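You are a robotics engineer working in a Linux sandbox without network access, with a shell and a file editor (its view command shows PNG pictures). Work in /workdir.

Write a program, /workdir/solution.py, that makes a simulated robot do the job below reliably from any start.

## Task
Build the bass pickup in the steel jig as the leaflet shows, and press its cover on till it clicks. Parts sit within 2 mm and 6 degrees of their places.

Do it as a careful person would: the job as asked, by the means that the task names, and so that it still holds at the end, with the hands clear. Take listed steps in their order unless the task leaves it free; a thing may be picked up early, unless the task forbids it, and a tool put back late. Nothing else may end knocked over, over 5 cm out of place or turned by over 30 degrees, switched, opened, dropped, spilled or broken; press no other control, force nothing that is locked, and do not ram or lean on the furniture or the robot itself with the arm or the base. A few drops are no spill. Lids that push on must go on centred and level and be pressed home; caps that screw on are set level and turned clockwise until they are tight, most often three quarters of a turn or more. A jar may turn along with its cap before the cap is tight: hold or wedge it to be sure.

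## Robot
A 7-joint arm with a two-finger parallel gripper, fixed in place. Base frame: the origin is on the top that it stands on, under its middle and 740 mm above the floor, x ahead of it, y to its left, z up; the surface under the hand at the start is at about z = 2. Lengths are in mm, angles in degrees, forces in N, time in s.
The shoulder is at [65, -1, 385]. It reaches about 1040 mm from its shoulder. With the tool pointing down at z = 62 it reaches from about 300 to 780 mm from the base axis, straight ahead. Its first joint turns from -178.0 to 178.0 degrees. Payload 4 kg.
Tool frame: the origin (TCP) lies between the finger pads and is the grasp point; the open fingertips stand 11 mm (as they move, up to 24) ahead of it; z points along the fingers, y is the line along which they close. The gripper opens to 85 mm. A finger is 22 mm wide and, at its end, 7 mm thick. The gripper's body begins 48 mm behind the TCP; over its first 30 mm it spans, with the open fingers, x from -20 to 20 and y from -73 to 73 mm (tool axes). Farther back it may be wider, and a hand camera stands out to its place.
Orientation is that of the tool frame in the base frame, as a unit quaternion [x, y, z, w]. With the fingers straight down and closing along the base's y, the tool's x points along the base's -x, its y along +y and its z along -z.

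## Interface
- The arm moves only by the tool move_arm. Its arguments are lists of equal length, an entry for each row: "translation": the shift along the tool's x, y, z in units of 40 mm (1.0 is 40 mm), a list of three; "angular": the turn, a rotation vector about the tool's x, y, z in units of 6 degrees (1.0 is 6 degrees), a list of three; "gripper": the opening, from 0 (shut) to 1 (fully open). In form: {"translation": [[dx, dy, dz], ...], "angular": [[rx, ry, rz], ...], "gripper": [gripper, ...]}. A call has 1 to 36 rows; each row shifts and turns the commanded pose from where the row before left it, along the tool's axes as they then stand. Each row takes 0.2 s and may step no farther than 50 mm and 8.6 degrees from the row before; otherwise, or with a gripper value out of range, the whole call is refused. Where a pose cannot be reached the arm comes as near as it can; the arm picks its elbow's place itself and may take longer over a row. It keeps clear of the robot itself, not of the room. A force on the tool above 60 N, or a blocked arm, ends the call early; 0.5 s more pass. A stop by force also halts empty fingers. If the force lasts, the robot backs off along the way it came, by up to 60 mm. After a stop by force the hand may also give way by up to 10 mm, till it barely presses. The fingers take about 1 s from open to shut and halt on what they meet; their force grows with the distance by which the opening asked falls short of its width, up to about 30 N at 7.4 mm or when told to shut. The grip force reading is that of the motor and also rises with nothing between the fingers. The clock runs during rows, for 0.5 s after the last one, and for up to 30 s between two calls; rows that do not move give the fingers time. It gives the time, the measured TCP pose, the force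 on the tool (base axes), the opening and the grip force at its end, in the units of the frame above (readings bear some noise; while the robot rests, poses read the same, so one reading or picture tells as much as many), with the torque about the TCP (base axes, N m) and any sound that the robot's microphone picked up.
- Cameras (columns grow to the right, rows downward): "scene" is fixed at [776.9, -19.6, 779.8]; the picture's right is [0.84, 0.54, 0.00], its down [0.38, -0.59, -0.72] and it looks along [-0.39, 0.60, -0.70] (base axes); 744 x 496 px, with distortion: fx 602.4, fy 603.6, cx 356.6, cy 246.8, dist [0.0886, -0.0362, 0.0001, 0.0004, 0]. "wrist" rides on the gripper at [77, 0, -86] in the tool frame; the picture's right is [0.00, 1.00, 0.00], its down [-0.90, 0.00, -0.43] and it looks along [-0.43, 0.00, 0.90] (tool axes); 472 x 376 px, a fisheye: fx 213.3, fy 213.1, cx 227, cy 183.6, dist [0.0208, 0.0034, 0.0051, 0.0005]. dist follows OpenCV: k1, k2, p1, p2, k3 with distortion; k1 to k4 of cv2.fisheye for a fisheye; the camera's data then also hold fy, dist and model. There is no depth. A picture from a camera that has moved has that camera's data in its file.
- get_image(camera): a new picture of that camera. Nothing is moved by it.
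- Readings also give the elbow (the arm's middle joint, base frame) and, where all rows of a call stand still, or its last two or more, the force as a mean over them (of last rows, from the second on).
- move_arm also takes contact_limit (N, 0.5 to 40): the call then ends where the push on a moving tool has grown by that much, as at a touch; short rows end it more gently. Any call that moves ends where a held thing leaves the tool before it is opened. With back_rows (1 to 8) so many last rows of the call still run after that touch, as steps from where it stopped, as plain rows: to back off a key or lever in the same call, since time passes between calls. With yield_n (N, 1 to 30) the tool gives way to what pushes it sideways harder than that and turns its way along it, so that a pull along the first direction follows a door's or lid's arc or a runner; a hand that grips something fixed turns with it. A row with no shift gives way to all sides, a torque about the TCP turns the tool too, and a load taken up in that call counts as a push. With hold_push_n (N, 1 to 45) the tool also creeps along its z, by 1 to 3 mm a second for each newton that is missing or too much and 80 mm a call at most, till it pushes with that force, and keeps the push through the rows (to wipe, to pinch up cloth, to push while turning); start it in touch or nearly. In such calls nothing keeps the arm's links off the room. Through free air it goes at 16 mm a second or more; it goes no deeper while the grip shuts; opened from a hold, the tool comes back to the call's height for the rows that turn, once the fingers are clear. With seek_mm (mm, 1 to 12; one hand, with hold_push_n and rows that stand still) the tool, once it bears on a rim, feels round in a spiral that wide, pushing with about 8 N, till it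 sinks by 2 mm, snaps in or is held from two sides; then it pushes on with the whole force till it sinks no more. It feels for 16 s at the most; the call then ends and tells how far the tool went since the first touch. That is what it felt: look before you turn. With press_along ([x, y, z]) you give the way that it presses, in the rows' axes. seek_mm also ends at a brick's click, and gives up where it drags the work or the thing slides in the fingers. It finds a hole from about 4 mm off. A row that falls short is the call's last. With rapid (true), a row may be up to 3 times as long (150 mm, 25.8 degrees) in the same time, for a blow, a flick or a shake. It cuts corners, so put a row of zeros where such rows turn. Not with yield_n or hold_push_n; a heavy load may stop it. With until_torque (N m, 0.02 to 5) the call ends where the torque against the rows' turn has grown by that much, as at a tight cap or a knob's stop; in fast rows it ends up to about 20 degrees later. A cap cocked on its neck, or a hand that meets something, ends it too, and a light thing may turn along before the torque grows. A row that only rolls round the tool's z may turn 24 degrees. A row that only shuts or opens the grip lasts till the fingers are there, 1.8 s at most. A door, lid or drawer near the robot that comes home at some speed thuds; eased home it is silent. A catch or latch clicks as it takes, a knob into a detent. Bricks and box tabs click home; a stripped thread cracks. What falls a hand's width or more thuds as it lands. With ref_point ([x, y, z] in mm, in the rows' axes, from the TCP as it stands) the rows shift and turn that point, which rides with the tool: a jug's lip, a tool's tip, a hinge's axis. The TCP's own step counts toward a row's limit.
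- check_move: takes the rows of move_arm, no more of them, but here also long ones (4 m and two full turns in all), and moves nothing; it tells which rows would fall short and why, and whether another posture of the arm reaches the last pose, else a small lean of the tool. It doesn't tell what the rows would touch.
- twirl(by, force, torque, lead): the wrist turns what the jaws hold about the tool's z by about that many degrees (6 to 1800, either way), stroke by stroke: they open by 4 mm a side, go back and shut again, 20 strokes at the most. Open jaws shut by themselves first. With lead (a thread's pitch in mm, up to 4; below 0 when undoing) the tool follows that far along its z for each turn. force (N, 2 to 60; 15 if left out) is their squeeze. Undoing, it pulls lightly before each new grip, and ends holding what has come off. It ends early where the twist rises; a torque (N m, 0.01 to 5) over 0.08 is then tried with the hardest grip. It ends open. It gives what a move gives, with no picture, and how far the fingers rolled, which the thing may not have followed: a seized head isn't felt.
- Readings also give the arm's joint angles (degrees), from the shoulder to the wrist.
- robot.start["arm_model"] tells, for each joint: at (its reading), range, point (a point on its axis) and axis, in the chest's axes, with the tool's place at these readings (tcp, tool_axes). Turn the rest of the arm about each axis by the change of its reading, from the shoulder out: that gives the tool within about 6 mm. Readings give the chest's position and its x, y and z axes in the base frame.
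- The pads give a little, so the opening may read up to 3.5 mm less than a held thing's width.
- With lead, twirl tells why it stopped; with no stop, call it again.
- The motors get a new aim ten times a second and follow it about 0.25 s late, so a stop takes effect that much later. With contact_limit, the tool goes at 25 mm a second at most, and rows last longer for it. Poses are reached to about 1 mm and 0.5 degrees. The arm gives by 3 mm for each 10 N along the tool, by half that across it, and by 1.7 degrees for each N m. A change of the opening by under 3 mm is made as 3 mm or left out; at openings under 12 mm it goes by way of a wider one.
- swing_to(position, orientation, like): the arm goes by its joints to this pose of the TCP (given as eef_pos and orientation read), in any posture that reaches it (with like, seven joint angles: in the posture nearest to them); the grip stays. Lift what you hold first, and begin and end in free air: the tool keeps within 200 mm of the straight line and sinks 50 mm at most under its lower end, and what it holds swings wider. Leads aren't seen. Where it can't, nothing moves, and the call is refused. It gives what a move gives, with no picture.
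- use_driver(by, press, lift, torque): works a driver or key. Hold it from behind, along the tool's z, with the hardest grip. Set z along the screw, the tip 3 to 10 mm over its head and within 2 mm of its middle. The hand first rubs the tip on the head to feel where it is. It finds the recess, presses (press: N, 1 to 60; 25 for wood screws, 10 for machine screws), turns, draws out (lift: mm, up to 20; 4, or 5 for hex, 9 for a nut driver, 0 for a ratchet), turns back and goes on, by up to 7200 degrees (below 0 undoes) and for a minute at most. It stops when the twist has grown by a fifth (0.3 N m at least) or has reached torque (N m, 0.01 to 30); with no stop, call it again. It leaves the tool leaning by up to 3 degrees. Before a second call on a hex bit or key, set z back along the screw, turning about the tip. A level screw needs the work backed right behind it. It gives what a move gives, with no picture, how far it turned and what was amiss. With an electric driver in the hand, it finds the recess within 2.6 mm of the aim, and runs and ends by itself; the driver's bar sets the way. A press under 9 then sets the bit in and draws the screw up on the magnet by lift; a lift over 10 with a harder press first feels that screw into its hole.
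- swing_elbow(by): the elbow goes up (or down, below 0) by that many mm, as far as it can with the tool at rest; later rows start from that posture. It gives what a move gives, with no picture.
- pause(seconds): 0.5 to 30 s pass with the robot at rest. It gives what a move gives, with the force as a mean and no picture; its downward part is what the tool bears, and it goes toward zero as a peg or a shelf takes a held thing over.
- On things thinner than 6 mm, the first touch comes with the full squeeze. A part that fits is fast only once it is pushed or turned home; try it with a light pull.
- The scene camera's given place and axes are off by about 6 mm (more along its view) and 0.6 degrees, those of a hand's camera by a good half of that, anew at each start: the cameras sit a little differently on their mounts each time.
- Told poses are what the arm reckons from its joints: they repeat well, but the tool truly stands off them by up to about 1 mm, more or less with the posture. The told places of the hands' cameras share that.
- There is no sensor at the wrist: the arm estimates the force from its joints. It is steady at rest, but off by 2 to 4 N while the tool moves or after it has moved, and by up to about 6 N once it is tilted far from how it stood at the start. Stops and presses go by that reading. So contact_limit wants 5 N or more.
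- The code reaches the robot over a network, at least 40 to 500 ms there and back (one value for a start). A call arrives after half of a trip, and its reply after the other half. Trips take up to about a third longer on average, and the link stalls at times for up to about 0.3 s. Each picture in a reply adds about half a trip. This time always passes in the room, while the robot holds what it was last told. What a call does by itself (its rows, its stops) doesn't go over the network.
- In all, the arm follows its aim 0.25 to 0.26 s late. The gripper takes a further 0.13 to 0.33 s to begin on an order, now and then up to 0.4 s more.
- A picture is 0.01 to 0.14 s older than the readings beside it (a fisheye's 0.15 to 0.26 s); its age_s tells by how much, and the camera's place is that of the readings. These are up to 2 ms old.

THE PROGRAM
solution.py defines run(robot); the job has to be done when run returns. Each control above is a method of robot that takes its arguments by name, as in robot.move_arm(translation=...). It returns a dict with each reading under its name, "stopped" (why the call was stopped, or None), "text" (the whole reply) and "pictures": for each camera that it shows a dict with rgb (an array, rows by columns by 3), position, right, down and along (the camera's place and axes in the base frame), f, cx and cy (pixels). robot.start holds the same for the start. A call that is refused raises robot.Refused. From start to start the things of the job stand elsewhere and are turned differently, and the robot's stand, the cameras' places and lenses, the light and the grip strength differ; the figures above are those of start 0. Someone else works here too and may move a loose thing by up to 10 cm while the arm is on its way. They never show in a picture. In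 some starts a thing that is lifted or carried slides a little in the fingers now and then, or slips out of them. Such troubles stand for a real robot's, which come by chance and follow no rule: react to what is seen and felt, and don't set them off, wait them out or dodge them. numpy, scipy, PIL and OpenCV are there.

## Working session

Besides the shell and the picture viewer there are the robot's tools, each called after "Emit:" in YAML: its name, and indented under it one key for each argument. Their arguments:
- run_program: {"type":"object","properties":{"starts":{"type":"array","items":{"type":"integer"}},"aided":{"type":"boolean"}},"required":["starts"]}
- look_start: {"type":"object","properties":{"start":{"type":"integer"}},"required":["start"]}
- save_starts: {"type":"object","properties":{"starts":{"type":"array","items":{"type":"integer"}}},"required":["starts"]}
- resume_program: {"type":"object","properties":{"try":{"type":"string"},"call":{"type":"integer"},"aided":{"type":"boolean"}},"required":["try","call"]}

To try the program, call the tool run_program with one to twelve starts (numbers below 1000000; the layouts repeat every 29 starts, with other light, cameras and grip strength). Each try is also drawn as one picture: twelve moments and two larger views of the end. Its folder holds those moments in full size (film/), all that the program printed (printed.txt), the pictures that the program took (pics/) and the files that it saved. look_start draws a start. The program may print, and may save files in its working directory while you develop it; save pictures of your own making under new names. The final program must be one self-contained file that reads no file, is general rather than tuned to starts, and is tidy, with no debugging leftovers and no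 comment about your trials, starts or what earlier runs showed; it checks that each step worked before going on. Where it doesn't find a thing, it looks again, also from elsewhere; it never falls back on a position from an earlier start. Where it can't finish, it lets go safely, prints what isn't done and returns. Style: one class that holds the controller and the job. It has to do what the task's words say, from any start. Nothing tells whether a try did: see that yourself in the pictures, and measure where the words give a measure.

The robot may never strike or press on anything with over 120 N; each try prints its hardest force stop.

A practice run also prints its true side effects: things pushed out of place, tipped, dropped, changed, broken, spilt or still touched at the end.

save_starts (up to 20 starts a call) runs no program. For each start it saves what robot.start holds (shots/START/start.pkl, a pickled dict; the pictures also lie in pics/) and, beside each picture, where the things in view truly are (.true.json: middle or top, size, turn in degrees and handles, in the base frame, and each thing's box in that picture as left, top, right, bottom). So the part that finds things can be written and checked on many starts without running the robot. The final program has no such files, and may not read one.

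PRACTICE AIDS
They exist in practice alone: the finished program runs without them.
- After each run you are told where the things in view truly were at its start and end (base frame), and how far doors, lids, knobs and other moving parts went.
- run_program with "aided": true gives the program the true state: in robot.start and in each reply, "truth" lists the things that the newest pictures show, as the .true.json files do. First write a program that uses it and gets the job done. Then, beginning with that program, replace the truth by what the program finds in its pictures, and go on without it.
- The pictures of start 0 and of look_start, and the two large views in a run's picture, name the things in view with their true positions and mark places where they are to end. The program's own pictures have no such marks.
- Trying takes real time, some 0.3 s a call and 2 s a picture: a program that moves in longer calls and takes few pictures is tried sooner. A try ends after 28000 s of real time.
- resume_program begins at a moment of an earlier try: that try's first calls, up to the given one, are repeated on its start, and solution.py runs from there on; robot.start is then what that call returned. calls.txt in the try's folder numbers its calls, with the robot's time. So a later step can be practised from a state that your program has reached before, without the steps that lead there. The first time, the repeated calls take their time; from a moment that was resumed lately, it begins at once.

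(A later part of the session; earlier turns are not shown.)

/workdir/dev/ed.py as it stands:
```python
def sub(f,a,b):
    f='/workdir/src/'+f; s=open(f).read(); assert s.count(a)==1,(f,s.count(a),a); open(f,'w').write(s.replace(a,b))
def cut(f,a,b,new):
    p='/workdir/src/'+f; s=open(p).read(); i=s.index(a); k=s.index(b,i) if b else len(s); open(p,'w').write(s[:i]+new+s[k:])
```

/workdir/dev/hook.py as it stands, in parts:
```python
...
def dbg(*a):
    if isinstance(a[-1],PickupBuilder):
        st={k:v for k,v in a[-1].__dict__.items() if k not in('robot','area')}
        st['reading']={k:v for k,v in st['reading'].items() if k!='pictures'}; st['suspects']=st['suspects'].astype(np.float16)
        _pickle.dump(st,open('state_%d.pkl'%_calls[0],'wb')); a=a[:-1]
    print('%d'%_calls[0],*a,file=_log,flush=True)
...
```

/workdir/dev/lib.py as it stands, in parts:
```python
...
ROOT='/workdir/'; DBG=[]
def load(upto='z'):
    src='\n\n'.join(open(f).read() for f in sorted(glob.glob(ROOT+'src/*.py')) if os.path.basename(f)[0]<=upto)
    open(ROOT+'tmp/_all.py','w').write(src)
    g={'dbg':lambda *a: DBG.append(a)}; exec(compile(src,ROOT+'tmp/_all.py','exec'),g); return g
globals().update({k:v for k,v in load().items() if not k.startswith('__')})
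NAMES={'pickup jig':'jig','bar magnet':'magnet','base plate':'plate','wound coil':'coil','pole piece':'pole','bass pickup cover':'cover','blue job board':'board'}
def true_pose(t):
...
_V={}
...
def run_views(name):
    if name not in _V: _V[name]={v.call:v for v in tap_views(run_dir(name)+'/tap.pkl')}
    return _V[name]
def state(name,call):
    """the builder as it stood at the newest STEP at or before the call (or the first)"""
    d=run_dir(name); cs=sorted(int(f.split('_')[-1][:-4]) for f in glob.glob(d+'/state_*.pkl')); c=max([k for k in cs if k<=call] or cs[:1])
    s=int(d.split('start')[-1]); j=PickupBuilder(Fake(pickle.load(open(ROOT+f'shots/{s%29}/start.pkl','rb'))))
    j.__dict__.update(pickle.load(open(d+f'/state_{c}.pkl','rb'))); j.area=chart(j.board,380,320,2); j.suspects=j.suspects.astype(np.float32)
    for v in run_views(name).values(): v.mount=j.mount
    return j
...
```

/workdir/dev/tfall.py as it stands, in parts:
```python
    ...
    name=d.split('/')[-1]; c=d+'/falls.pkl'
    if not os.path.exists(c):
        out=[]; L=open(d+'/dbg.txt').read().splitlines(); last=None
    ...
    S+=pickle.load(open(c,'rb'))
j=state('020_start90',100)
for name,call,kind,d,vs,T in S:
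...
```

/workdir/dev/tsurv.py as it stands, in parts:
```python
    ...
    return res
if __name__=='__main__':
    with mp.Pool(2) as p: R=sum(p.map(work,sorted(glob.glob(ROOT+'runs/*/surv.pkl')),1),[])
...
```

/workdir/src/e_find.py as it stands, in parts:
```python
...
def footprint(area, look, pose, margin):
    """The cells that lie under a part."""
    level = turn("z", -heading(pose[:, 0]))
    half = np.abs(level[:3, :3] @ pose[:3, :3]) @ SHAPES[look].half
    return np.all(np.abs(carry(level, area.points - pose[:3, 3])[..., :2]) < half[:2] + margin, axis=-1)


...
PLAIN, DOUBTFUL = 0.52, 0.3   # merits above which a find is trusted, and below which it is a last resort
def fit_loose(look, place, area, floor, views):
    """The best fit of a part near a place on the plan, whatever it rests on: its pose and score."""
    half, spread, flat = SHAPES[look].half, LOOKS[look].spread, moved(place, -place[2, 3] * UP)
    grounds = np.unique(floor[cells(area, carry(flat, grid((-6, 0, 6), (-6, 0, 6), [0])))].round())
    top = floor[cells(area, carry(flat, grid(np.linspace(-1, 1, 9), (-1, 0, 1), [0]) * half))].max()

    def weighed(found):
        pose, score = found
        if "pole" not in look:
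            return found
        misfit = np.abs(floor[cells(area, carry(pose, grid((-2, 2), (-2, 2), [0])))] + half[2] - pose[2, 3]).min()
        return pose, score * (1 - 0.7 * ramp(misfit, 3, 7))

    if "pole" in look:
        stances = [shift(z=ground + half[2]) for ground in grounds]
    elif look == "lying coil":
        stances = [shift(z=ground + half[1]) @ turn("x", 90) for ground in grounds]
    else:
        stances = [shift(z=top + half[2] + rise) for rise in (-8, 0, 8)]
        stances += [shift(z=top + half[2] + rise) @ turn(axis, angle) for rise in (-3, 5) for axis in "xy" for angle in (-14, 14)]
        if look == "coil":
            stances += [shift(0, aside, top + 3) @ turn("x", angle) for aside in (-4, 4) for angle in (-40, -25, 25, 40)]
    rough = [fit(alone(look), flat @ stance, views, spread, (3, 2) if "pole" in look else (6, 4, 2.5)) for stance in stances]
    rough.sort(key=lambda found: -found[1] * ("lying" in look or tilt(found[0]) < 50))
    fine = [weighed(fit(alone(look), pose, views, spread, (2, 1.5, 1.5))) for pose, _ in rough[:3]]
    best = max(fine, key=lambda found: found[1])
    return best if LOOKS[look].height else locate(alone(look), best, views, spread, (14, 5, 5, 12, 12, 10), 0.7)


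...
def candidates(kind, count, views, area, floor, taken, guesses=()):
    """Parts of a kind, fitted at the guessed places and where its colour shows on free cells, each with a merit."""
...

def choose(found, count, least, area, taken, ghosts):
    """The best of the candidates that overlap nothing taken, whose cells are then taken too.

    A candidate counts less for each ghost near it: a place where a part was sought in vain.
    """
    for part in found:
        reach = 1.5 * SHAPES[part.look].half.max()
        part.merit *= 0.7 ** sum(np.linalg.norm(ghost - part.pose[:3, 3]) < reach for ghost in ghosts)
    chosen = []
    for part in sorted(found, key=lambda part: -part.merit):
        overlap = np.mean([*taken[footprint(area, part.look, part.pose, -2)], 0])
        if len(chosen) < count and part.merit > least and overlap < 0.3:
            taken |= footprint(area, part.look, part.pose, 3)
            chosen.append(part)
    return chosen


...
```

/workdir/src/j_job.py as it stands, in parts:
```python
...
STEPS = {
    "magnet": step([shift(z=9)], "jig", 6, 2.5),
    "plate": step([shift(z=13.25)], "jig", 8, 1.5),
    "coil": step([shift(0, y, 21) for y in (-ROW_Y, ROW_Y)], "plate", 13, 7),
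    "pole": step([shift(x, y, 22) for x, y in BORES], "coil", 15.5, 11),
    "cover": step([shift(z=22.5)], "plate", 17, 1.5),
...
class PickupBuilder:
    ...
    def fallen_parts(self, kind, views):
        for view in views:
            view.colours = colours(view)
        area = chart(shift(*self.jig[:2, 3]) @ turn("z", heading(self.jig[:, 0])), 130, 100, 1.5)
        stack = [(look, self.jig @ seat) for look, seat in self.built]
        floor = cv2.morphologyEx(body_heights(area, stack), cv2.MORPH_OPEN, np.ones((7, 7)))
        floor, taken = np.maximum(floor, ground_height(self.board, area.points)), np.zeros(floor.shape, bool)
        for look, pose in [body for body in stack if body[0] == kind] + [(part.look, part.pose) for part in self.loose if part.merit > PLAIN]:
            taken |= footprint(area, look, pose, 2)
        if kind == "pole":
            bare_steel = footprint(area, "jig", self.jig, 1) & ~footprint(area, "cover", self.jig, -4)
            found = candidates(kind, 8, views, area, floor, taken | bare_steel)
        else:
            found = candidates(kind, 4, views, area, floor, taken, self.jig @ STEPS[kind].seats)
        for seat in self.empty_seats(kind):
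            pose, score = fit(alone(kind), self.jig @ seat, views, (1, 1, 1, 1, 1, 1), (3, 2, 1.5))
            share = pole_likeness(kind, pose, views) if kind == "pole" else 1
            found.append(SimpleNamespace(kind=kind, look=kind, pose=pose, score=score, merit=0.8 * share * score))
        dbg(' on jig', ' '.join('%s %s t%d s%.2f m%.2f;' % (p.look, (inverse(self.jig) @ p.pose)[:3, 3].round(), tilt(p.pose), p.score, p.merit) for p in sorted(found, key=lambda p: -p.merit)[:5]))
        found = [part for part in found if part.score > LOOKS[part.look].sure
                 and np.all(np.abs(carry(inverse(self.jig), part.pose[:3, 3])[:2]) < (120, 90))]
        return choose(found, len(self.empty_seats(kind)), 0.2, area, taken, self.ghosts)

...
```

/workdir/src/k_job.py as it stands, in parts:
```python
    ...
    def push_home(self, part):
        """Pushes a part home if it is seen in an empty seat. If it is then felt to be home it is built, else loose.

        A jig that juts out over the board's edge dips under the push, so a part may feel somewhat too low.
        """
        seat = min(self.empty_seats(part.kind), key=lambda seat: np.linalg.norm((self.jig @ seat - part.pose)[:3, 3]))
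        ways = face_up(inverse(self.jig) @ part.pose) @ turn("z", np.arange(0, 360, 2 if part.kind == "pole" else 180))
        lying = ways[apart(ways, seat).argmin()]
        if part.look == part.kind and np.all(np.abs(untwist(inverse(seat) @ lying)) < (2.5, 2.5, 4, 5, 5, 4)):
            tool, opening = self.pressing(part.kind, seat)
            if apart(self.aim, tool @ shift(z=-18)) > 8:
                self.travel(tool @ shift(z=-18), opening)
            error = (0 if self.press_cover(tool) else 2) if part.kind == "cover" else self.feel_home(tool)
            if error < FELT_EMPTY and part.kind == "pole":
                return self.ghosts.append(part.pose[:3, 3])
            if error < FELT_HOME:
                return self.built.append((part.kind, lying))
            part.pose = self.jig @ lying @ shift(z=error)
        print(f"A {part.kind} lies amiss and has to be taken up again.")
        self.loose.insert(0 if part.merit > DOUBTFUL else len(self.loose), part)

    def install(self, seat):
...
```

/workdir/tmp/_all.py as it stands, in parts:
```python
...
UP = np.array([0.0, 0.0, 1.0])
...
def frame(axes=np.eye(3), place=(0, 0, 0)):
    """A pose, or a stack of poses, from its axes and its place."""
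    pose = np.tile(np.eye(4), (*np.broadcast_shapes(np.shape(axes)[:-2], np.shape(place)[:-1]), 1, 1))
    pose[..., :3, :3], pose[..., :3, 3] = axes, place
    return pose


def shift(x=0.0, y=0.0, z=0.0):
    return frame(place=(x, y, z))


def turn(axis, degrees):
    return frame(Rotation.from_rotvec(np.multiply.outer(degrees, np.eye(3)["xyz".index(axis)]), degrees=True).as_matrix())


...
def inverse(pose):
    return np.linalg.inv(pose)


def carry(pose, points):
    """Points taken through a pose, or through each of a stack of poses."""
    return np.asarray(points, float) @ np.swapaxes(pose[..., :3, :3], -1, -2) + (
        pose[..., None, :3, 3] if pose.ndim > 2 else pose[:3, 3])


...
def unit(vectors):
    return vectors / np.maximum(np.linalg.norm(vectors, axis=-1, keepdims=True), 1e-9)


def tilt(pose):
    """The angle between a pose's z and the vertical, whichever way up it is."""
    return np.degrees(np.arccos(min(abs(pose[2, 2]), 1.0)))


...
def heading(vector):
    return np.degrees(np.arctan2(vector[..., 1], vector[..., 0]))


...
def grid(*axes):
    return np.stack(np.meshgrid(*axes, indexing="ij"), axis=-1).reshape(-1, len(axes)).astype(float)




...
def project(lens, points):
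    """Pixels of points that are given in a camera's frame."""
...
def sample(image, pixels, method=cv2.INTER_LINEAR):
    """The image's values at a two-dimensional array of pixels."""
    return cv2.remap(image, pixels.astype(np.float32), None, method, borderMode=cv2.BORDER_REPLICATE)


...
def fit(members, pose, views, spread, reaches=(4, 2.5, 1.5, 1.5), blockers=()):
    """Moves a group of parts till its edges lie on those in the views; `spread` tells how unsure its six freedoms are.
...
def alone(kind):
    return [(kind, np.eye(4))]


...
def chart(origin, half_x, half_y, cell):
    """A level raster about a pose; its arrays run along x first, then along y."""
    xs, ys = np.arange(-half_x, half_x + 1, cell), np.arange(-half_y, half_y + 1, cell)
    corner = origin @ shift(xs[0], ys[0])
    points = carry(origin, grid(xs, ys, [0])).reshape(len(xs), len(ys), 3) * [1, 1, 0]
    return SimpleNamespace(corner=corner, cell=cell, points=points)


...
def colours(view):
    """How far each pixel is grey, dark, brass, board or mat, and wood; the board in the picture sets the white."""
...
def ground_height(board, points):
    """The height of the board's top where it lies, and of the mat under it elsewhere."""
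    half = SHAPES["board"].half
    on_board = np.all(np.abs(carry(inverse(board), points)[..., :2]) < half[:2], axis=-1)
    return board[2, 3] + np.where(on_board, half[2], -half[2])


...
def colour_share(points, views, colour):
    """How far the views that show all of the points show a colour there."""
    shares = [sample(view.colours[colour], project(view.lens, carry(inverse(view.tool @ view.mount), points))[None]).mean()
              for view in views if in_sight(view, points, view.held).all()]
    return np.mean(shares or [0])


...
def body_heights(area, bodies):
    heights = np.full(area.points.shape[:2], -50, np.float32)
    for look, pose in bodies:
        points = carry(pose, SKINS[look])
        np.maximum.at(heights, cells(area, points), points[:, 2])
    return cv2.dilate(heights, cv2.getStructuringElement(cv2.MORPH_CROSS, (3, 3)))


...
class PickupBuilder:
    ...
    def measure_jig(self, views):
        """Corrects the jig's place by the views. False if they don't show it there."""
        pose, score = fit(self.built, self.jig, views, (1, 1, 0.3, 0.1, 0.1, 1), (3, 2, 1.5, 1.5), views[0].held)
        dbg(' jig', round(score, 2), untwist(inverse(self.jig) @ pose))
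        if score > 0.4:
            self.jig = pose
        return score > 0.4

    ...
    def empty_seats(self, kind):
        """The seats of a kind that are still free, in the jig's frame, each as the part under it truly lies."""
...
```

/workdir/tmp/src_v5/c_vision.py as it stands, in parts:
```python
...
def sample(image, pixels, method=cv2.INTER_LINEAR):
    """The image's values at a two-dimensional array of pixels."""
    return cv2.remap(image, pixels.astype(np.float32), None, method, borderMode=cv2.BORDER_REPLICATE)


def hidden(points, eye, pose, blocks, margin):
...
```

View /workdir/tmp/a.png

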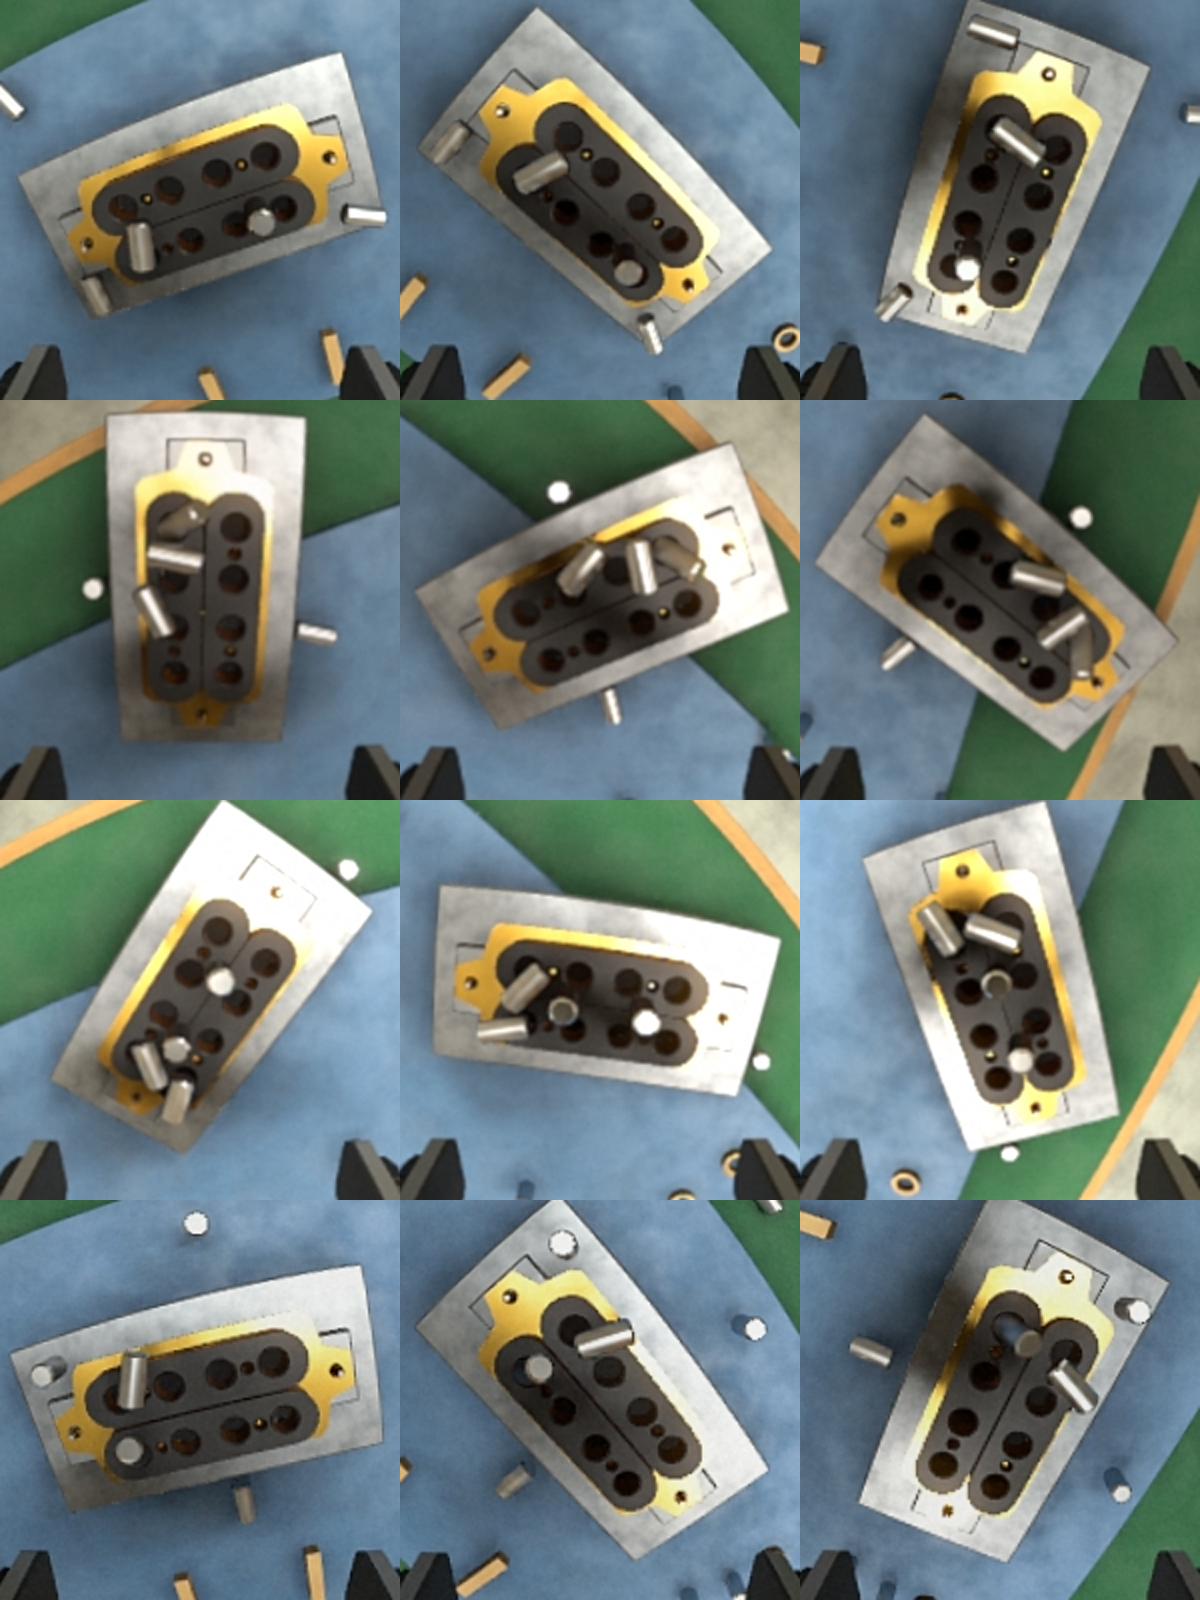

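```bash
cd /workdir/dev; cat /tmp/plan_before.txt | tail -5 | cut -c1-150; cat > mk_onjig.py <<'E'
from lib import *
import lib,re
S=[(n,c,d,vs) for n,c,d,vs in pickle.load(open(ROOT+'tmp/drops.pkl','rb'))]
for d in sorted(glob.glob(ROOT+'runs/02[2-9]*')+glob.glob(ROOT+'runs/0[3-9]*')):
    name=d.split('/')[-1]; n=0
    if name[:3]=='027' or not os.path.exists(d+'/dbg.txt'): continue
    for l in open(d+'/dbg.txt'):
        m=re.match(r'(\d+)  on jig (?:lying )?pole',l)
        if m and n<4:
            n+=1; call=int(m[1]); V=run_views(name); j=state(name,call); vs=[V[k] for k in sorted(V) if k<=call][-3:]
            if vs[1].truth: S.append((name,call,{k:getattr(j,k) for k in('jig','board','built')},vs))
    lib._V.clear()
pickle.dump(S,open(ROOT+'tmp/onjig.pkl','wb')); print(len(S))
E
python mk_onjig.py; cat > proto.py <<'E'
from lib import *
def outline_support(poses, view):
    """How much of a pole piece's outline shows as an edge in the view, for each of many poses."""
    placed = (inverse(view.tool @ view.mount) @ poses).astype(np.float32)
    axis, middle = placed[:, None, :3, 2], placed[:, None, :3, 3]
    side = unit(np.cross(axis, middle))
    front = np.cross(side, axis) * np.sign(np.sum(axis * middle, axis=-1, keepdims=True))
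    along, around = np.float32([[end * z, end * a] for end in (1, -1) for z, a in
                      [(10, 45), (10, 90), (10, 135), (7, 0), (7, 180), (2.3, 0), (2.3, 180)]]).T[..., None]
    out = side * np.cos(np.radians(around)) - front * np.sin(np.radians(around))
    rim = np.abs(along) > 9
    inner, outer = (middle + axis * along * (1 + rim * gap / 10) + out * (4.5 + gap) for gap in (-0.9, 0.9))
    a, b = (np.concatenate([sample(view.image, px) for px in np.array_split(project(view.lens, p), 8)]) for p in (inner, outer))
    change = np.linalg.norm(a - b, axis=-1)
    return np.clip(change / (3 + 0.2 * (a + b).mean(axis=-1)), 0, 1).mean(axis=1)
def search(j,vs,K=24):
    area = chart(shift(*j.jig[:2, 3]) @ turn("z", heading(j.jig[:, 0])), 80, 45, 1.5)
    stack = [(look, j.jig @ seat) for look, seat in j.built]
    floor = cv2.morphologyEx(body_heights(area, stack), cv2.MORPH_OPEN, np.ones((7, 7)))
    floor = np.maximum(floor, ground_height(j.board, area.points))
    places=frame(place=(area.points+floor[...,None]*UP).reshape(-1,3))
    ways=np.array([shift(z=10),*(shift(z=4.75)@turn('z',np.arange(0,180,15))@turn('y',90))])
    poses=[(places[:,None]@ways).reshape(-1,4,4)]
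    for seat in j.empty_seats('pole'):
        a,t,s=grid(range(0,360,20),(15,30,45,60),(4,6,8)).T
        poses.append(j.jig@seat@shift(z=5.5)@turn('z',a)@turn('y',t)@frame(place=np.outer(s,UP)))
    poses=np.concatenate(poses)
    sup=sum(outline_support(poses,v) for v in vs)/3
    for look,p in stack:
        if look=='pole': sup[np.linalg.norm(poses[:,:3,3]-p[:3,3],axis=1)<8]=0
    out=[]
    for _ in range(K):
        i=sup.argmax(); p=poses[i]; s0=sup[i]
        sup[(np.linalg.norm(poses[:,:3,3]-p[:3,3],axis=1)<4)&(np.abs(poses[:,:3,2]@p[:3,2])>.8)]=0
        pose,sc=fit(alone('pole'),p,vs,(2,2,2,8,8,.01),(2.5,2,1.5))
        out.append(SimpleNamespace(pose=pose,score=sc,s0=s0,s1=sum(outline_support(pose[None].repeat(8,0),v)[0] for v in vs)/3,rank=_))
    return out
if __name__=='__main__':
    import time
    np.set_printoptions(precision=0,suppress=True,linewidth=200)
    S=pickle.load(open(ROOT+'tmp/onjig.pkl','rb')); j=state('020_start90',100); R=[]
    for name,call,d,vs in S:
        j.__dict__.update(d); j.measure_jig(vs); t0=time.time()
        for v in vs: v.colours=colours(v)
        T=[(carry(inverse(j.jig),t['centre']),min(t['tilt'],180-t['tilt'])) for t in vs[1].truth if t['name']=='pole piece']
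        built=[s[:3,3] for k,s in j.built if k=='pole']
        T=[t for t in T if abs(t[0][0])<78 and abs(t[0][1])<43 and t[0][2]>5 and all(np.linalg.norm(t[0]-b)>5 for b in built)]
        F=search(j,vs)
        for p in F:
            p.at=carry(inverse(j.jig),p.pose[:3,3]); p.d=min([np.linalg.norm(t[0]-p.at) for t in T] or [99]); p.name=name,call
            ax=carry(p.pose,grid([0],[0],range(-6,7,2))); p.grey=colour_share(ax,vs,'grey'); p.steel=colour_share(ax,vs,'steel')
        R.append((name,call,T,F))
    pickle.dump(R,open(ROOT+'tmp/proto.pkl','wb')); print(time.time()-t0)
E
time python proto.py
```

```text
47
0.8656735420227051
real	0m54.026s
user	0m51.975s
sys	0m3.381s
```

```bash
cd /workdir/dev; cat > eproto.py <<'E'
from lib import *
np.set_printoptions(precision=0,suppress=True,linewidth=200)
R=pickle.load(open(ROOT+'tmp/proto.pkl','rb')); seen=set(); FF=[]
for name,call,T,F in R:
    for at,tl in T:
        key=(name,*np.round(at/5))
        if key in seen: continue
        seen.add(key); c=[p for p in F if np.linalg.norm(p.at-at)<3.5]
        p=max(c,key=lambda p:p.score,default=None)
        print(name[-3:],call,at,tl,'MISS' if p is None else 'rk%d s0 %.2f s1 %.2f sc %.2f t%d st%.2f'%(p.rank,p.s0,p.s1,p.score,tilt(p.pose),p.steel))
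    FF+=[p for p in F if p.d>12 and p.at[2]>5]
for p in sorted(FF,key=lambda p:-p.score)[:10]: print('FALSE',p.name,p.at,'rk%d s0 %.2f s1 %.2f sc %.2f t%d st%.2f'%(p.rank,p.s0,p.s1,p.score,tilt(p.pose),p.steel))
E
python eproto.py
```

```text
t90 116 [19. -6. 37.] 0 rk1 s0 0.96 s1 0.95 sc 0.68 t2 st0.69
t90 135 [19. -6. 38.] 0 rk1 s0 0.96 s1 0.97 sc 0.67 t2 st0.67
t90 154 [-63. -25.  11.] 90 rk8 s0 0.91 s1 0.88 sc 0.65 t83 st1.00
t90 173 [ 63. -31.  11.] 90 rk16 s0 0.88 s1 0.82 sc 0.68 t86 st1.00
t90 192 [-27.  -3.  32.] 89 rk1 s0 0.97 s1 0.96 sc 0.54 t53 st1.00
t91 116 [-34.  -7.  32.] 49 rk8 s0 0.91 s1 0.86 sc 0.52 t30 st0.50
t91 173 [-34.  -7.  33.] 50 rk18 s0 0.89 s1 0.87 sc 0.46 t30 st0.51
t91 173 [ -2. -15.  33.] 89 rk0 s0 0.99 s1 0.98 sc 0.44 t84 st1.00
t91 192 [-21. -10.  32.] 90 rk3 s0 0.95 s1 0.94 sc 0.39 t87 st1.00
t91 192 [ -1. -17.  32.] 90 rk6 s0 0.95 s1 0.93 sc 0.46 t77 st0.98
t92 118 [-16.  -2.  38.] 0 rk1 s0 0.95 s1 0.97 sc 0.58 t1 st0.90
t92 156 [39.  7. 37.] 0 rk12 s0 0.88 s1 0.91 sc 0.53 t0 st0.42
t92 175 [30. -5. 32.] 90 rk5 s0 0.94 s1 0.98 sc 0.52 t75 st1.00
t92 175 [36. 13. 32.] 90 rk3 s0 0.96 s1 0.94 sc 0.47 t88 st0.97
t92 194 [13. -1. 37.] 0 MISS
t93 142 [-34.  17.  36.] 0 rk0 s0 0.93 s1 0.98 sc 0.53 t2 st0.98
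t93 161 [-20.  19.  32.] 90 rk4 s0 0.93 s1 0.89 sc 0.48 t81 st1.00
t93 199 [-28.  -7.  32.] 28 rk8 s0 0.92 s1 0.86 sc 0.64 t29 st0.79
t93 218 [-55.  29.  16.] 0 rk0 s0 0.97 s1 0.91 sc 0.73 t1 st0.95
120 120 [-28. -10.  21.] 0 MISS
t33 120 [-28. -10.  23.] 0 MISS
t48 291 [27. 10. 22.] 0 MISS
t51 238 [ 9. 11. 22.] 0 MISS
t54 135 [-28. -11.  21.] 0 MISS
FALSE ('020_start92', 137) [-10.   9.  33.] rk4 s0 0.93 s1 0.94 sc 0.57 t20 st0.03
FALSE ('028_start48', 224) [26.  8. 32.] rk2 s0 0.91 s1 0.87 sc 0.56 t28 st0.00
FALSE ('020_start92', 194) [-25. -10.  33.] rk1 s0 0.97 s1 0.96 sc 0.55 t26 st0.01
FALSE ('020_start92', 194) [-24. -10.  34.] rk12 s0 0.92 s1 0.93 sc 0.54 t26 st0.01
FALSE ('020_start92', 137) [-10.   8.  35.] rk14 s0 0.89 s1 0.95 sc 0.54 t19 st0.03
FALSE ('020_start93', 161) [27. 13. 31.] rk6 s0 0.92 s1 0.91 sc 0.51 t24 st0.00
FALSE ('022_start120', 120) [ 27. -13.  34.] rk9 s0 0.89 s1 0.88 sc 0.51 t16 st0.00
FALSE ('020_start92', 175) [-25. -10.  31.] rk1 s0 0.96 s1 0.95 sc 0.51 t26 st0.01
FALSE ('020_start92', 118) [29. 10. 29.] rk15 s0 0.88 s1 0.93 sc 0.51 t18 st0.00
FALSE ('025_start141', 132) [ 26. -13.  31.] rk6 s0 0.93 s1 0.92 sc 0.50 t17 st0.00
```

```bash
cd /workdir/dev; python - <<'E'
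s=open('proto.py').read()
s=s.replace("""    a, b = (np.concatenate([sample(view.image, px) for px in np.array_split(project(view.lens, p), 8)]) for p in (inner, outer))
    change = np.linalg.norm(a - b, axis=-1)
    return np.clip(change / (3 + 0.2 * (a + b).mean(axis=-1)), 0, 1).mean(axis=1)""","""    rd=lambda im,p: np.concatenate([sample(im, px) for px in np.array_split(project(view.lens, p), 8)])
    a, b = (rd(view.image,p) for p in (inner, outer))
    change = np.linalg.norm(a - b, axis=-1)
    body=rd(view.colours['steel'],middle+axis*np.float32([-7,-2.3,2.3,7,10])[:,None]*-np.sign(np.sum(axis*middle,axis=-1,keepdims=True))).mean(axis=1)
    return np.clip(change / (5 + 0.3 * (a + b).mean(axis=-1)), 0, 1).mean(axis=1)*(0.5+0.5*body)""")
s=s.replace("(2,2,2,8,8,.01)","(2,2,2,*[1.5 if i<N else 8]*2,.01)").replace("    for seat in j.empty_seats","    N=len(poses[0])\n    for seat in j.empty_seats")
open('proto.py','w').write(s)
s=open('eproto.py').read()
s=s.replace("key=lambda p:p.score,","key=lambda p:p.score*p.s1,").replace("key=lambda p:-p.score)[:10]","key=lambda p:-p.score*p.s1)[:8]").replace("        if key in seen: continue","        if key in seen or (tl<5 and 19<at[2]<25): continue")
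open('eproto.py','w').write(s)
E
python proto.py; python eproto.py; grep -vE "^[0-9]+$" /tmp/plan_before.txt | grep -E "NONE|real" | head
```

```text
1.1391875743865967
t90 116 [19. -6. 37.] 0 rk1 s0 0.79 s1 0.76 sc 0.67 t1 st0.69
t90 135 [19. -6. 38.] 0 rk1 s0 0.78 s1 0.77 sc 0.67 t1 st0.67
t90 154 [-63. -25.  11.] 90 rk2 s0 0.75 s1 0.72 sc 0.50 t89 st1.00
t90 173 [ 63. -31.  11.] 90 rk4 s0 0.72 s1 0.69 sc 0.68 t89 st1.00
t90 192 [-27.  -3.  32.] 89 rk0 s0 0.98 s1 1.00 sc 0.57 t58 st1.00
t91 116 [-34.  -7.  32.] 49 rk0 s0 0.72 s1 0.66 sc 0.52 t30 st0.50
t91 173 [-34.  -7.  33.] 50 rk6 s0 0.70 s1 0.67 sc 0.46 t30 st0.51
t91 173 [ -2. -15.  33.] 89 rk7 s0 0.68 s1 0.88 sc 0.40 t89 st1.00
t91 192 [-21. -10.  32.] 90 rk1 s0 0.84 s1 0.74 sc 0.42 t89 st1.00
t91 192 [ -1. -17.  32.] 90 rk0 s0 0.85 s1 0.83 sc 0.43 t89 st0.98
t92 118 [-16.  -2.  38.] 0 rk0 s0 0.88 s1 0.88 sc 0.58 t0 st0.88
t92 156 [39.  7. 37.] 0 rk13 s0 0.55 s1 0.57 sc 0.55 t1 st0.44
t92 175 [30. -5. 32.] 90 rk0 s0 0.92 s1 0.93 sc 0.50 t89 st1.00
t92 175 [36. 13. 32.] 90 rk5 s0 0.83 s1 0.85 sc 0.49 t63 st0.98
t92 194 [13. -1. 37.] 0 MISS
t93 142 [-34.  17.  36.] 0 rk0 s0 0.88 s1 0.93 sc 0.63 t1 st0.98
t93 161 [-20.  19.  32.] 90 rk1 s0 0.86 s1 0.84 sc 0.48 t89 st1.00
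t93 199 [-28.  -7.  32.] 28 rk4 s0 0.78 s1 0.72 sc 0.64 t29 st0.79
t93 218 [-55.  29.  16.] 0 rk0 s0 0.92 s1 0.84 sc 0.72 t0 st0.94
FALSE ('026_start117', 230) [ -8. -13.  38.] rk1 s0 0.66 s1 0.71 sc 0.49 t1 st0.95
FALSE ('028_start48', 291) [27.  9. 36.] rk2 s0 0.72 s1 0.75 sc 0.43 t0 st0.97
FALSE ('028_start45', 240) [-28.   9.  38.] rk4 s0 0.65 s1 0.77 sc 0.42 t1 st0.98
FALSE ('028_start54', 135) [-29. -10.  37.] rk1 s0 0.79 s1 0.73 sc 0.44 t0 st0.99
FALSE ('028_start45', 360) [-16.  13.  35.] rk4 s0 0.65 s1 0.71 sc 0.44 t89 st0.70
FALSE ('028_start48', 291) [-29. -13.  39.] rk1 s0 0.73 s1 0.78 sc 0.40 t0 st0.96
FALSE ('026_start117', 230) [ 28. -11.  41.] rk0 s0 0.72 s1 0.74 sc 0.42 t1 st0.93
FALSE ('028_start45', 360) [-28.   8.  38.] rk2 s0 0.67 s1 0.70 sc 0.44 t1 st0.98
real	11m21.331s
```

```bash
cd /workdir/dev; python e_tmp.py; cat > e_tmp.py <<'E'
from ed import *
sub('c_vision.py','''    """The image's values at a two-dimensional array of pixels."""
    return cv2.remap(image, pixels.astype(np.float32), None, method, borderMode=cv2.BORDER_REPLICATE)
''','''    """The image's values at a two-dimensional array of pixels."""
    return np.concatenate([cv2.remap(image, rows, None, method, borderMode=cv2.BORDER_REPLICATE)
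                           for rows in np.split(pixels.astype(np.float32), range(30000, len(pixels), 30000))])
''')
sub('e_find.py','''def choose(found,''','''def outline_support(poses, view):
    """For many poses of a pole piece: how well the view shows an edge all round it, and steel within."""
    placed = (inverse(view.tool @ view.mount) @ poses).astype(np.float32)
    axis, middle = placed[:, None, :3, 2], placed[:, None, :3, 3]
    axis = axis * -np.sign(np.sum(axis * middle, axis=-1, keepdims=True))
    side = unit(np.cross(axis, middle))
    half = np.float32([(10, 45), (10, 90), (10, 135), (7, 0), (7, 180), (2.3, 0), (2.3, 180)])
    along, around = np.vstack([half, -half]).T[..., None]
    out = side * np.cos(np.radians(around)) + np.cross(side, axis) * np.sin(np.radians(around))
    inner, outer = (sample(view.image, project(view.lens, middle + axis * (along + gap * (along // 9.9).clip(0) - gap * (along < -9))
                                               + out * (4.5 + gap))) for gap in (-0.9, 0.9))
    edges = np.linalg.norm(inner - outer, axis=-1) / (5 + 0.3 * (inner + outer).mean(axis=-1))
    steel = sample(view.colours["steel"], project(view.lens, middle + axis * np.float32([[-7], [-2], [2], [7], [10]])))
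    return np.minimum(edges, 1).mean(axis=1) * (1 + steel.mean(axis=1)) / 2


def stranded_poles(views, places, mouths):
    """Pole pieces, found by their outlines, that stand or lie at these places or are cocked in a bore's mouth."""
    ways = np.array([shift(z=10), *shift(z=4.75) @ turn("z", np.arange(0, 180, 15)) @ turn("y", 90)])
    bearing, lean, height = grid(range(0, 360, 20), (15, 30, 45), (4, 6, 8)).T
    cocked = turn("z", bearing) @ turn("y", lean) @ frame(place=np.outer(height, UP))
    poses = np.vstack([(frame(place=places)[:, None] @ ways).reshape(-1, 4, 4), *(mouth @ cocked for mouth in mouths)])
    support, found = np.mean([outline_support(poses, view) for view in views], axis=0), []
    for _ in range(24):
        start = poses[support.argmax()]
        support[(np.linalg.norm((poses - start)[:, :3, 3], axis=1) < 4) & (np.abs(poses[:, :3, 2] @ start[:3, 2]) > 0.8)] = 0
        lean = 7 * (10 < tilt(start) < 80)
        pose, score = fit(alone("pole"), start, views, (2, 2, 2, 1 + lean, 1 + lean, 0.01), (2.5, 2, 1.5))
        merit = score * np.mean([outline_support(pose[None], view) for view in views]) * (0.85 if lean else 1)
        look = "lying pole" if tilt(start) > 80 else "pole"
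        if look == "lying pole":
            pose = frame(place=pose[:3, 3]) @ turn("z", heading(pose[:, 2]))
        found.append(SimpleNamespace(kind="pole", look=look, pose=pose, score=score, merit=merit))
    return found


def choose(found,''')
sub('e_find.py','''middle + axis * (along + gap * (along // 9.9).clip(0) - gap * (along < -9))
                                               + out * (4.5 + gap))) for gap in (-0.9, 0.9))''','''middle + axis * (along + gap * rim) + out * (4.5 + gap)))
                    for gap in (-0.9, 0.9))''')
sub('e_find.py','''    along, around = np.vstack([half, -half]).T[..., None]
''','''    along, around = np.vstack([half, -half]).T[..., None]
    rim = np.trunc(along / 10)
''')
sub('j_job.py','''            bare_steel = footprint(area, "jig", self.jig, 1) & ~footprint(area, "cover", self.jig, -4)
            found = candidates(kind, 8, views, area, floor, taken | bare_steel)
''','''            on_jig = footprint(area, "jig", self.jig, 1)
            mouths = [self.jig @ seat @ shift(z=5.5) for seat in self.empty_seats(kind)]
            found = stranded_poles(views, (area.points + floor[..., None] * UP)[on_jig & ~taken], mouths)
            found += candidates(kind, 8, views, area, floor, taken | on_jig)
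''')
E
python e_tmp.py; cat > tdrop.py <<'E'
from lib import *
np.set_printoptions(precision=0,suppress=True,linewidth=200)
S=pickle.load(open(ROOT+'tmp/onjig.pkl','rb')); j=state('020_start90',100); tp=fp=fn=0
for name,call,d,vs in S:
    j.__dict__.update(d); j.ghosts=[]; j.loose=[]; j.measure_jig(vs); DBG.clear()
    T=[(carry(inverse(j.jig),t['centre']),min(t['tilt'],180-t['tilt'])) for t in vs[1].truth if t['name']=='pole piece']; T=[t for t in T if abs(t[0][0])<140 and abs(t[0][1])<110]
    built=[s[:3,3] for k,s in j.built if k=='pole']; T=[t for t in T if all(np.linalg.norm(t[0]-b)>5 for b in built)]
    F=j.fallen_parts('pole',vs); out=''; bad=False
    for p in F:
        q=carry(inverse(j.jig),p.pose[:3,3]); e,tl=min([(np.linalg.norm(t[0]-q),t[1]) for t in T] or [(99,0)]); mine=90 if 'lying' in p.look else tilt(p.pose)
        if e<4: tp+=1; out+=" %.2f"%p.merit+('(t%d/%d)'%(mine,tl) if abs(mine-tl)>8 else '')
        else: fp+=1; bad=True; out+=' FALSE %s %s t%d %.2f/%.2f'%(p.look,q,mine,p.merit,p.score)
    for t in T:
        if abs(t[0][0])<100 and abs(t[0][1])<80 and not any(np.linalg.norm(carry(inverse(j.jig),p.pose[:3,3])-t[0])<4 for p in F): fn+=1; bad=True; out+=' MISS %s %d'%t
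    if bad or name<'021': print(name[:3],name[9:],call,out)
print(tp,fp,fn)
E
time python tdrop.py | cut -c1-220
```

```text
020 90 116  0.74 0.50 FALSE lying pole [  9. -31.  11.] t90 0.25/0.41 FALSE lying pole [-68.   6.  10.] t90 0.24/0.41 FALSE lying pole [ 31. -31.  11.] t90 0.21/0.36
020 90 135  0.74 0.70 0.51 FALSE lying pole [ 10. -31.  12.] t90 0.24/0.39 FALSE lying pole [-68.  -3.  10.] t90 0.24/0.42 FALSE lying pole [ 30. -31.  11.] t90 0.23/0.38
020 90 154  0.76 0.75 0.54 0.46 FALSE lying pole [-68.  -5.  10.] t90 0.31/0.51 FALSE lying pole [ 10. -31.  11.] t90 0.24/0.39
020 90 173  0.75 0.74 0.46 0.43 0.29 FALSE lying pole [ 60. -20.  11.] t90 0.26/0.44 FALSE lying pole [ 39. -31.  11.] t90 0.24/0.38 FALSE lying pole [  6. -31.  12.] t90 0.24/0.40
020 90 192  0.72 0.72 0.50 0.45 0.43 0.30 FALSE lying pole [ 60. -20.  11.] t90 0.25/0.43
020 91 116  FALSE pole [-33.  -8.  27.] t44 0.30/0.52 MISS [-34.  -7.  32.] 49
020 91 135  0.65 0.30(t31/50)
020 91 154  0.65 0.41 FALSE pole [-33.  -7.  27.] t44 0.29/0.53 MISS [-34.  -7.  32.] 50
020 91 173  0.74 0.41 0.33 0.29(t90/50)
020 91 192  0.64 0.41 0.35 0.31(t40/50) FALSE lying pole [-19. -12.  28.] t90 0.27/0.39 MISS [-21. -10.  32.] 90
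020 92 118  0.77 0.51
020 92 137  0.73 0.51 0.49
020 92 156  0.76 0.56 0.48 0.30
020 92 175  0.77 0.55 0.48 0.46 0.33
020 92 194  0.76 0.60 0.55 0.51 0.38(t50/90) MISS [13. -1. 37.] 0
020 93 142  0.63 0.58 FALSE lying pole [-68.  -3.  10.] t90 0.29/0.47 FALSE lying pole [ 17. -31.  12.] t90 0.23/0.37
020 93 161  0.67 0.61 0.59 FALSE pole [-19.  24.  24.] t0 0.39/0.47 FALSE lying pole [-68.  -4.  11.] t90 0.28/0.46 FALSE lying pole [ 16. -31.  12.] t90 0.26/0.42 MISS [-20.  19.  32.] 90
020 93 180  0.60 0.55 0.54 0.41 FALSE lying pole [-68.  -4.  10.] t90 0.29/0.46 FALSE lying pole [ 17. -31.  12.] t90 0.28/0.42
020 93 199  0.70 0.63 0.61 0.57 0.43 0.39 FALSE lying pole [ 17. -31.  12.] t90 0.23/0.38
020 93 218  0.69 0.62 0.58 0.52 0.40 0.38 FALSE lying pole [-68.  -4.  10.] t90 0.28/0.44 FALSE lying pole [ 16. -31.  12.] t90 0.23/0.41
025 129 132  0.74 0.66 FALSE lying pole [68. -7.  8.] t90 0.22/0.36 FALSE lying pole [-19.  31.  12.] t90 0.21/0.40
025 129 264  0.65 FALSE lying pole [68. -7.  9.] t90 0.24/0.39
025 129 331  0.64 FALSE lying pole [68. -7.  9.] t90 0.22/0.36
025 141 132  0.71 0.63 0.50 FALSE lying pole [-68.   0.   8.] t90 0.22/0.37
025 143 232  FALSE lying pole [ 7. 32. 11.] t90 0.24/0.40
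025 143 263  FALSE lying pole [-21. -18.  31.] t90 0.26/0.40
025 143 294  FALSE lying pole [-21. -18.  32.] t90 0.26/0.40
025 143 326  FALSE lying pole [-21. -18.  33.] t90 0.25/0.39
026 117 230  FALSE lying pole [68. 12.  8.] t90 0.24/0.43
026 133 244  FALSE lying pole [-10.  31.  12.] t90 0.25/0.39
026 133 304  FALSE lying pole [-11.  31.  12.] t90 0.24/0.37
026 133 335  FALSE lying pole [-16.  31.  11.] t90 0.24/0.40
026 133 366  FALSE lying pole [-12.  31.  11.] t90 0.27/0.42
028 33 120  0.44 FALSE lying pole [28. 32. 11.] t90 0.24/0.37
028 33 158  FALSE lying pole [29. 33.  9.] t90 0.23/0.36
028 35 163  0.66 0.65 FALSE lying pole [-17.  31.  11.] t90 0.25/0.40 FALSE lying pole [68.  3. 12.] t90 0.23/0.39
028 45 173  FALSE lying pole [-19.  32.  11.] t90 0.23/0.38 FALSE pole [-37. -12.  36.] t0 0.20/0.39 FALSE lying pole [-24. -19.  31.] t90 0.20/0.37
028 45 240  0.35 FALSE lying pole [-20.  32.  11.] t90 0.24/0.38 FALSE lying pole [ 0. 32.  9.] t90 0.23/0.35 FALSE lying pole [-22. -19.  31.] t90 0.22/0.37
028 45 276  0.25 FALSE lying pole [-20.  32.   9.] t90 0.24/0.38 FALSE lying pole [-23. -19.  31.] t90 0.23/0.40 FALSE pole [-14.  12.  31.] t47 0.20/0.42 FALSE lying pole [34. 32. 10.] t90 0.20/0.38
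028 48 224  FALSE lying pole [-68.   6.  11.] t90 0.23/0.38
028 51 238  0.59 0.41 FALSE lying pole [-1. 31. 12.] t90 0.24/0.39
028 54 135  0.67 0.66 0.53 0.39 FALSE lying pole [-68.   6.   9.] t90 0.22/0.37
028 54 175  0.70 0.66 0.53 FALSE lying pole [-67.  -3.  10.] t90 0.22/0.38
97 57 5
real	1m14.956s
user	1m12.838s
sys	0m2.762s
```

```bash
cd /workdir/dev; cat > e_tmp.py <<'E'
from ed import *
cut('e_find.py','    half = np.float32([(10, 45)','    out = side *','''    half = np.float32([(10, 45), (10, 75), (10, 105), (10, 135), (-7, 90), (-2, 90), (2, 90), (7, 90)]) - np.repeat([[0, 0], [0, 90]], 4, 0)
    along, around = np.vstack([half, half * [-1, 1] + [0, 180]]).astype(np.float32).T[..., None]
    rim = np.trunc(along / 10)
''')
sub('e_find.py','''    return np.minimum(edges, 1).mean(axis=1) * (1 + steel.mean(axis=1)) / 2
''','''    sides = np.minimum(edges, 1).reshape(-1, 4, 4).mean(axis=2)
    return (sides.mean(axis=1) + sides.min(axis=1)) * (1 + steel.mean(axis=1)) / 4
''')
E
python e_tmp.py; cat >> tdrop.py <<'E'
E
python - <<'E'
s=open('tdrop.py').read()
s=s.replace("if bad or name<'021': print(name[:3],name[9:],call,out)","if bad or name<'021': print(name[9:],call,out.replace('FALSE','F').replace('lying pole','ly'))").replace("for p in F:\n","for p in [p for p in F if np.all(np.abs(carry(inverse(j.jig),p.pose[:3,3])[:2])<(77,42))]:\n",1)
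open('tdrop.py','w').write(s)
E
time python tdrop.py | cut -c1-220
```

```text
90 116  0.46
90 135  0.46
90 154  0.48 0.42
90 173  0.43 0.37 0.23
90 192  0.46 0.40(t53/89) 0.38 0.26 F ly [ 60. -21.  11.] t90 0.21/0.41
91 116  0.25(t30/49)
91 135  0.28(t31/50)
91 154  0.25(t28/50)
91 173  0.31 0.24(t30/50)
91 192  0.33 0.29(t40/50) F ly [-19. -12.  28.] t90 0.25/0.39 MISS [-21. -10.  32.] 90
92 118  0.48
92 137  0.47
92 156  0.47 0.26
92 175  0.46 0.46 0.30
92 194  0.53 0.51 0.34(t50/90) F pole [12.  5. 35.] t43 0.21/0.50 MISS [13. -1. 37.] 0
93 142  0.52
93 161  0.55 0.34
93 180  0.51 0.36
93 199  0.55 0.37 0.32
93 218  0.59 0.35 F pole [-28.  -5.  40.] t0 0.31/0.48 F ly [-55.  14.  15.] t90 0.21/0.41 MISS [-28.  -7.  32.] 28
43 5 3
real	1m17.976s
user	1m14.878s
sys	0m3.412s
```

```bash
cd /workdir/dev; cat > e_tmp.py <<'E'
from ed import *
sub('k_job.py','''        self.loose.insert(0 if part.merit > DOUBTFUL else len(self.loose), part)
''','''        self.loose.insert(0 if part.merit > DOUBTFUL else sum(other.merit > part.merit for other in self.loose), part)
''')
sub('j_job.py','''            found = candidates(kind, 4, views, area, floor, taken, self.jig @ STEPS[kind].seats)
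''','''            slips = [(0, 0, 0), (0, 22, 0), (0, -22, 0), (24, 0, 0), (-24, 0, 0)][:5 if kind == "cover" else 1]
            guesses = [self.jig @ seat @ shift(*slip) for seat in STEPS[kind].seats for slip in slips]
            found = candidates(kind, 4, views, area, floor, taken, guesses)
''')
sub('e_find.py','''    rough = [fit(alone(look), flat''','''        if look == "cover":
            stances += [shift(z=top - 2) @ turn("x", angle) for angle in (-28, 28)]
    rough = [fit(alone(look), flat''')
E
python e_tmp.py; time python tfall.py 028 025 026 | cut -c1-200
```

```text
Traceback (most recent call last):
  File "/workdir/dev/tfall.py", line 9, in <module>
    out=[]; L=open(d+'/dbg.txt').read().splitlines(); last=None
              ~~~~^^^^^^^^^^^^^^
FileNotFoundError: [Errno 2] No such file or directory: '/workdir/runs/023_start119/dbg.txt'

real	0m1.107s
user	0m1.044s
sys	0m0.237s
```

```bash
cd /workdir/dev; sed -i "s|    if not os.path.exists(c):|    if not os.path.exists(d+'/dbg.txt') or name[:3]=='027': continue\n    if not os.path.exists(c):|" tfall.py; time python tfall.py 028 025 026 | cut -c1-200
```

```text
025 148 74 plate  | true [-92. -79.   3.] t5: MISS 6.0s
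026 118 79 plate  | true [-0. -0. 18.] t0: err [-0. -0.  1.] t0 s0.78 m0.62 4.6s
026 142 160 coil  | true [  0. -10.  21.] t0: err [0. 0. 0.] t0 s0.71 m0.57 7.4s
028 33 299 cover  | true [-0.  0. 24.] t0: err [-0.  0. -0.] t0 s0.67 m0.53 16.7s
028 38 265 cover  | true [ 0. -1. 24.] t0: err [-1. -0.  1.] t1 s0.65 m0.52 15.8s
028 41 250 cover  | true [18. 24. 25.] t33: err [-0.  0.  1.] t32 s0.86 m0.41 15.4s
028 41 290 cover  | true [ 2. 23. 24.] t29: err [0. 1. 1.] t28 s0.85 m0.51 13.8s
028 48 332 cover  | true [-1. -4. 28.] t16: err [-1. -0.  0.] t15 s0.81 m0.49 10.3s
028 48 370 cover  | true [-1. -0. 23.] t0: err [-1.  0.  1.] t0 s0.67 m0.54 12.4s
028 51 307 cover  | true [89. -3. 17.] t8: err [0. 0. 1.] t8 s0.89 m0.53 12.7s
028 51 346 cover  | true [91. -7. 17.] t16: err [-1.  0.  1.] t16 s0.90 m0.50 15.7s
real	2m17.897s
user	2m17.006s
sys	0m0.856s
```

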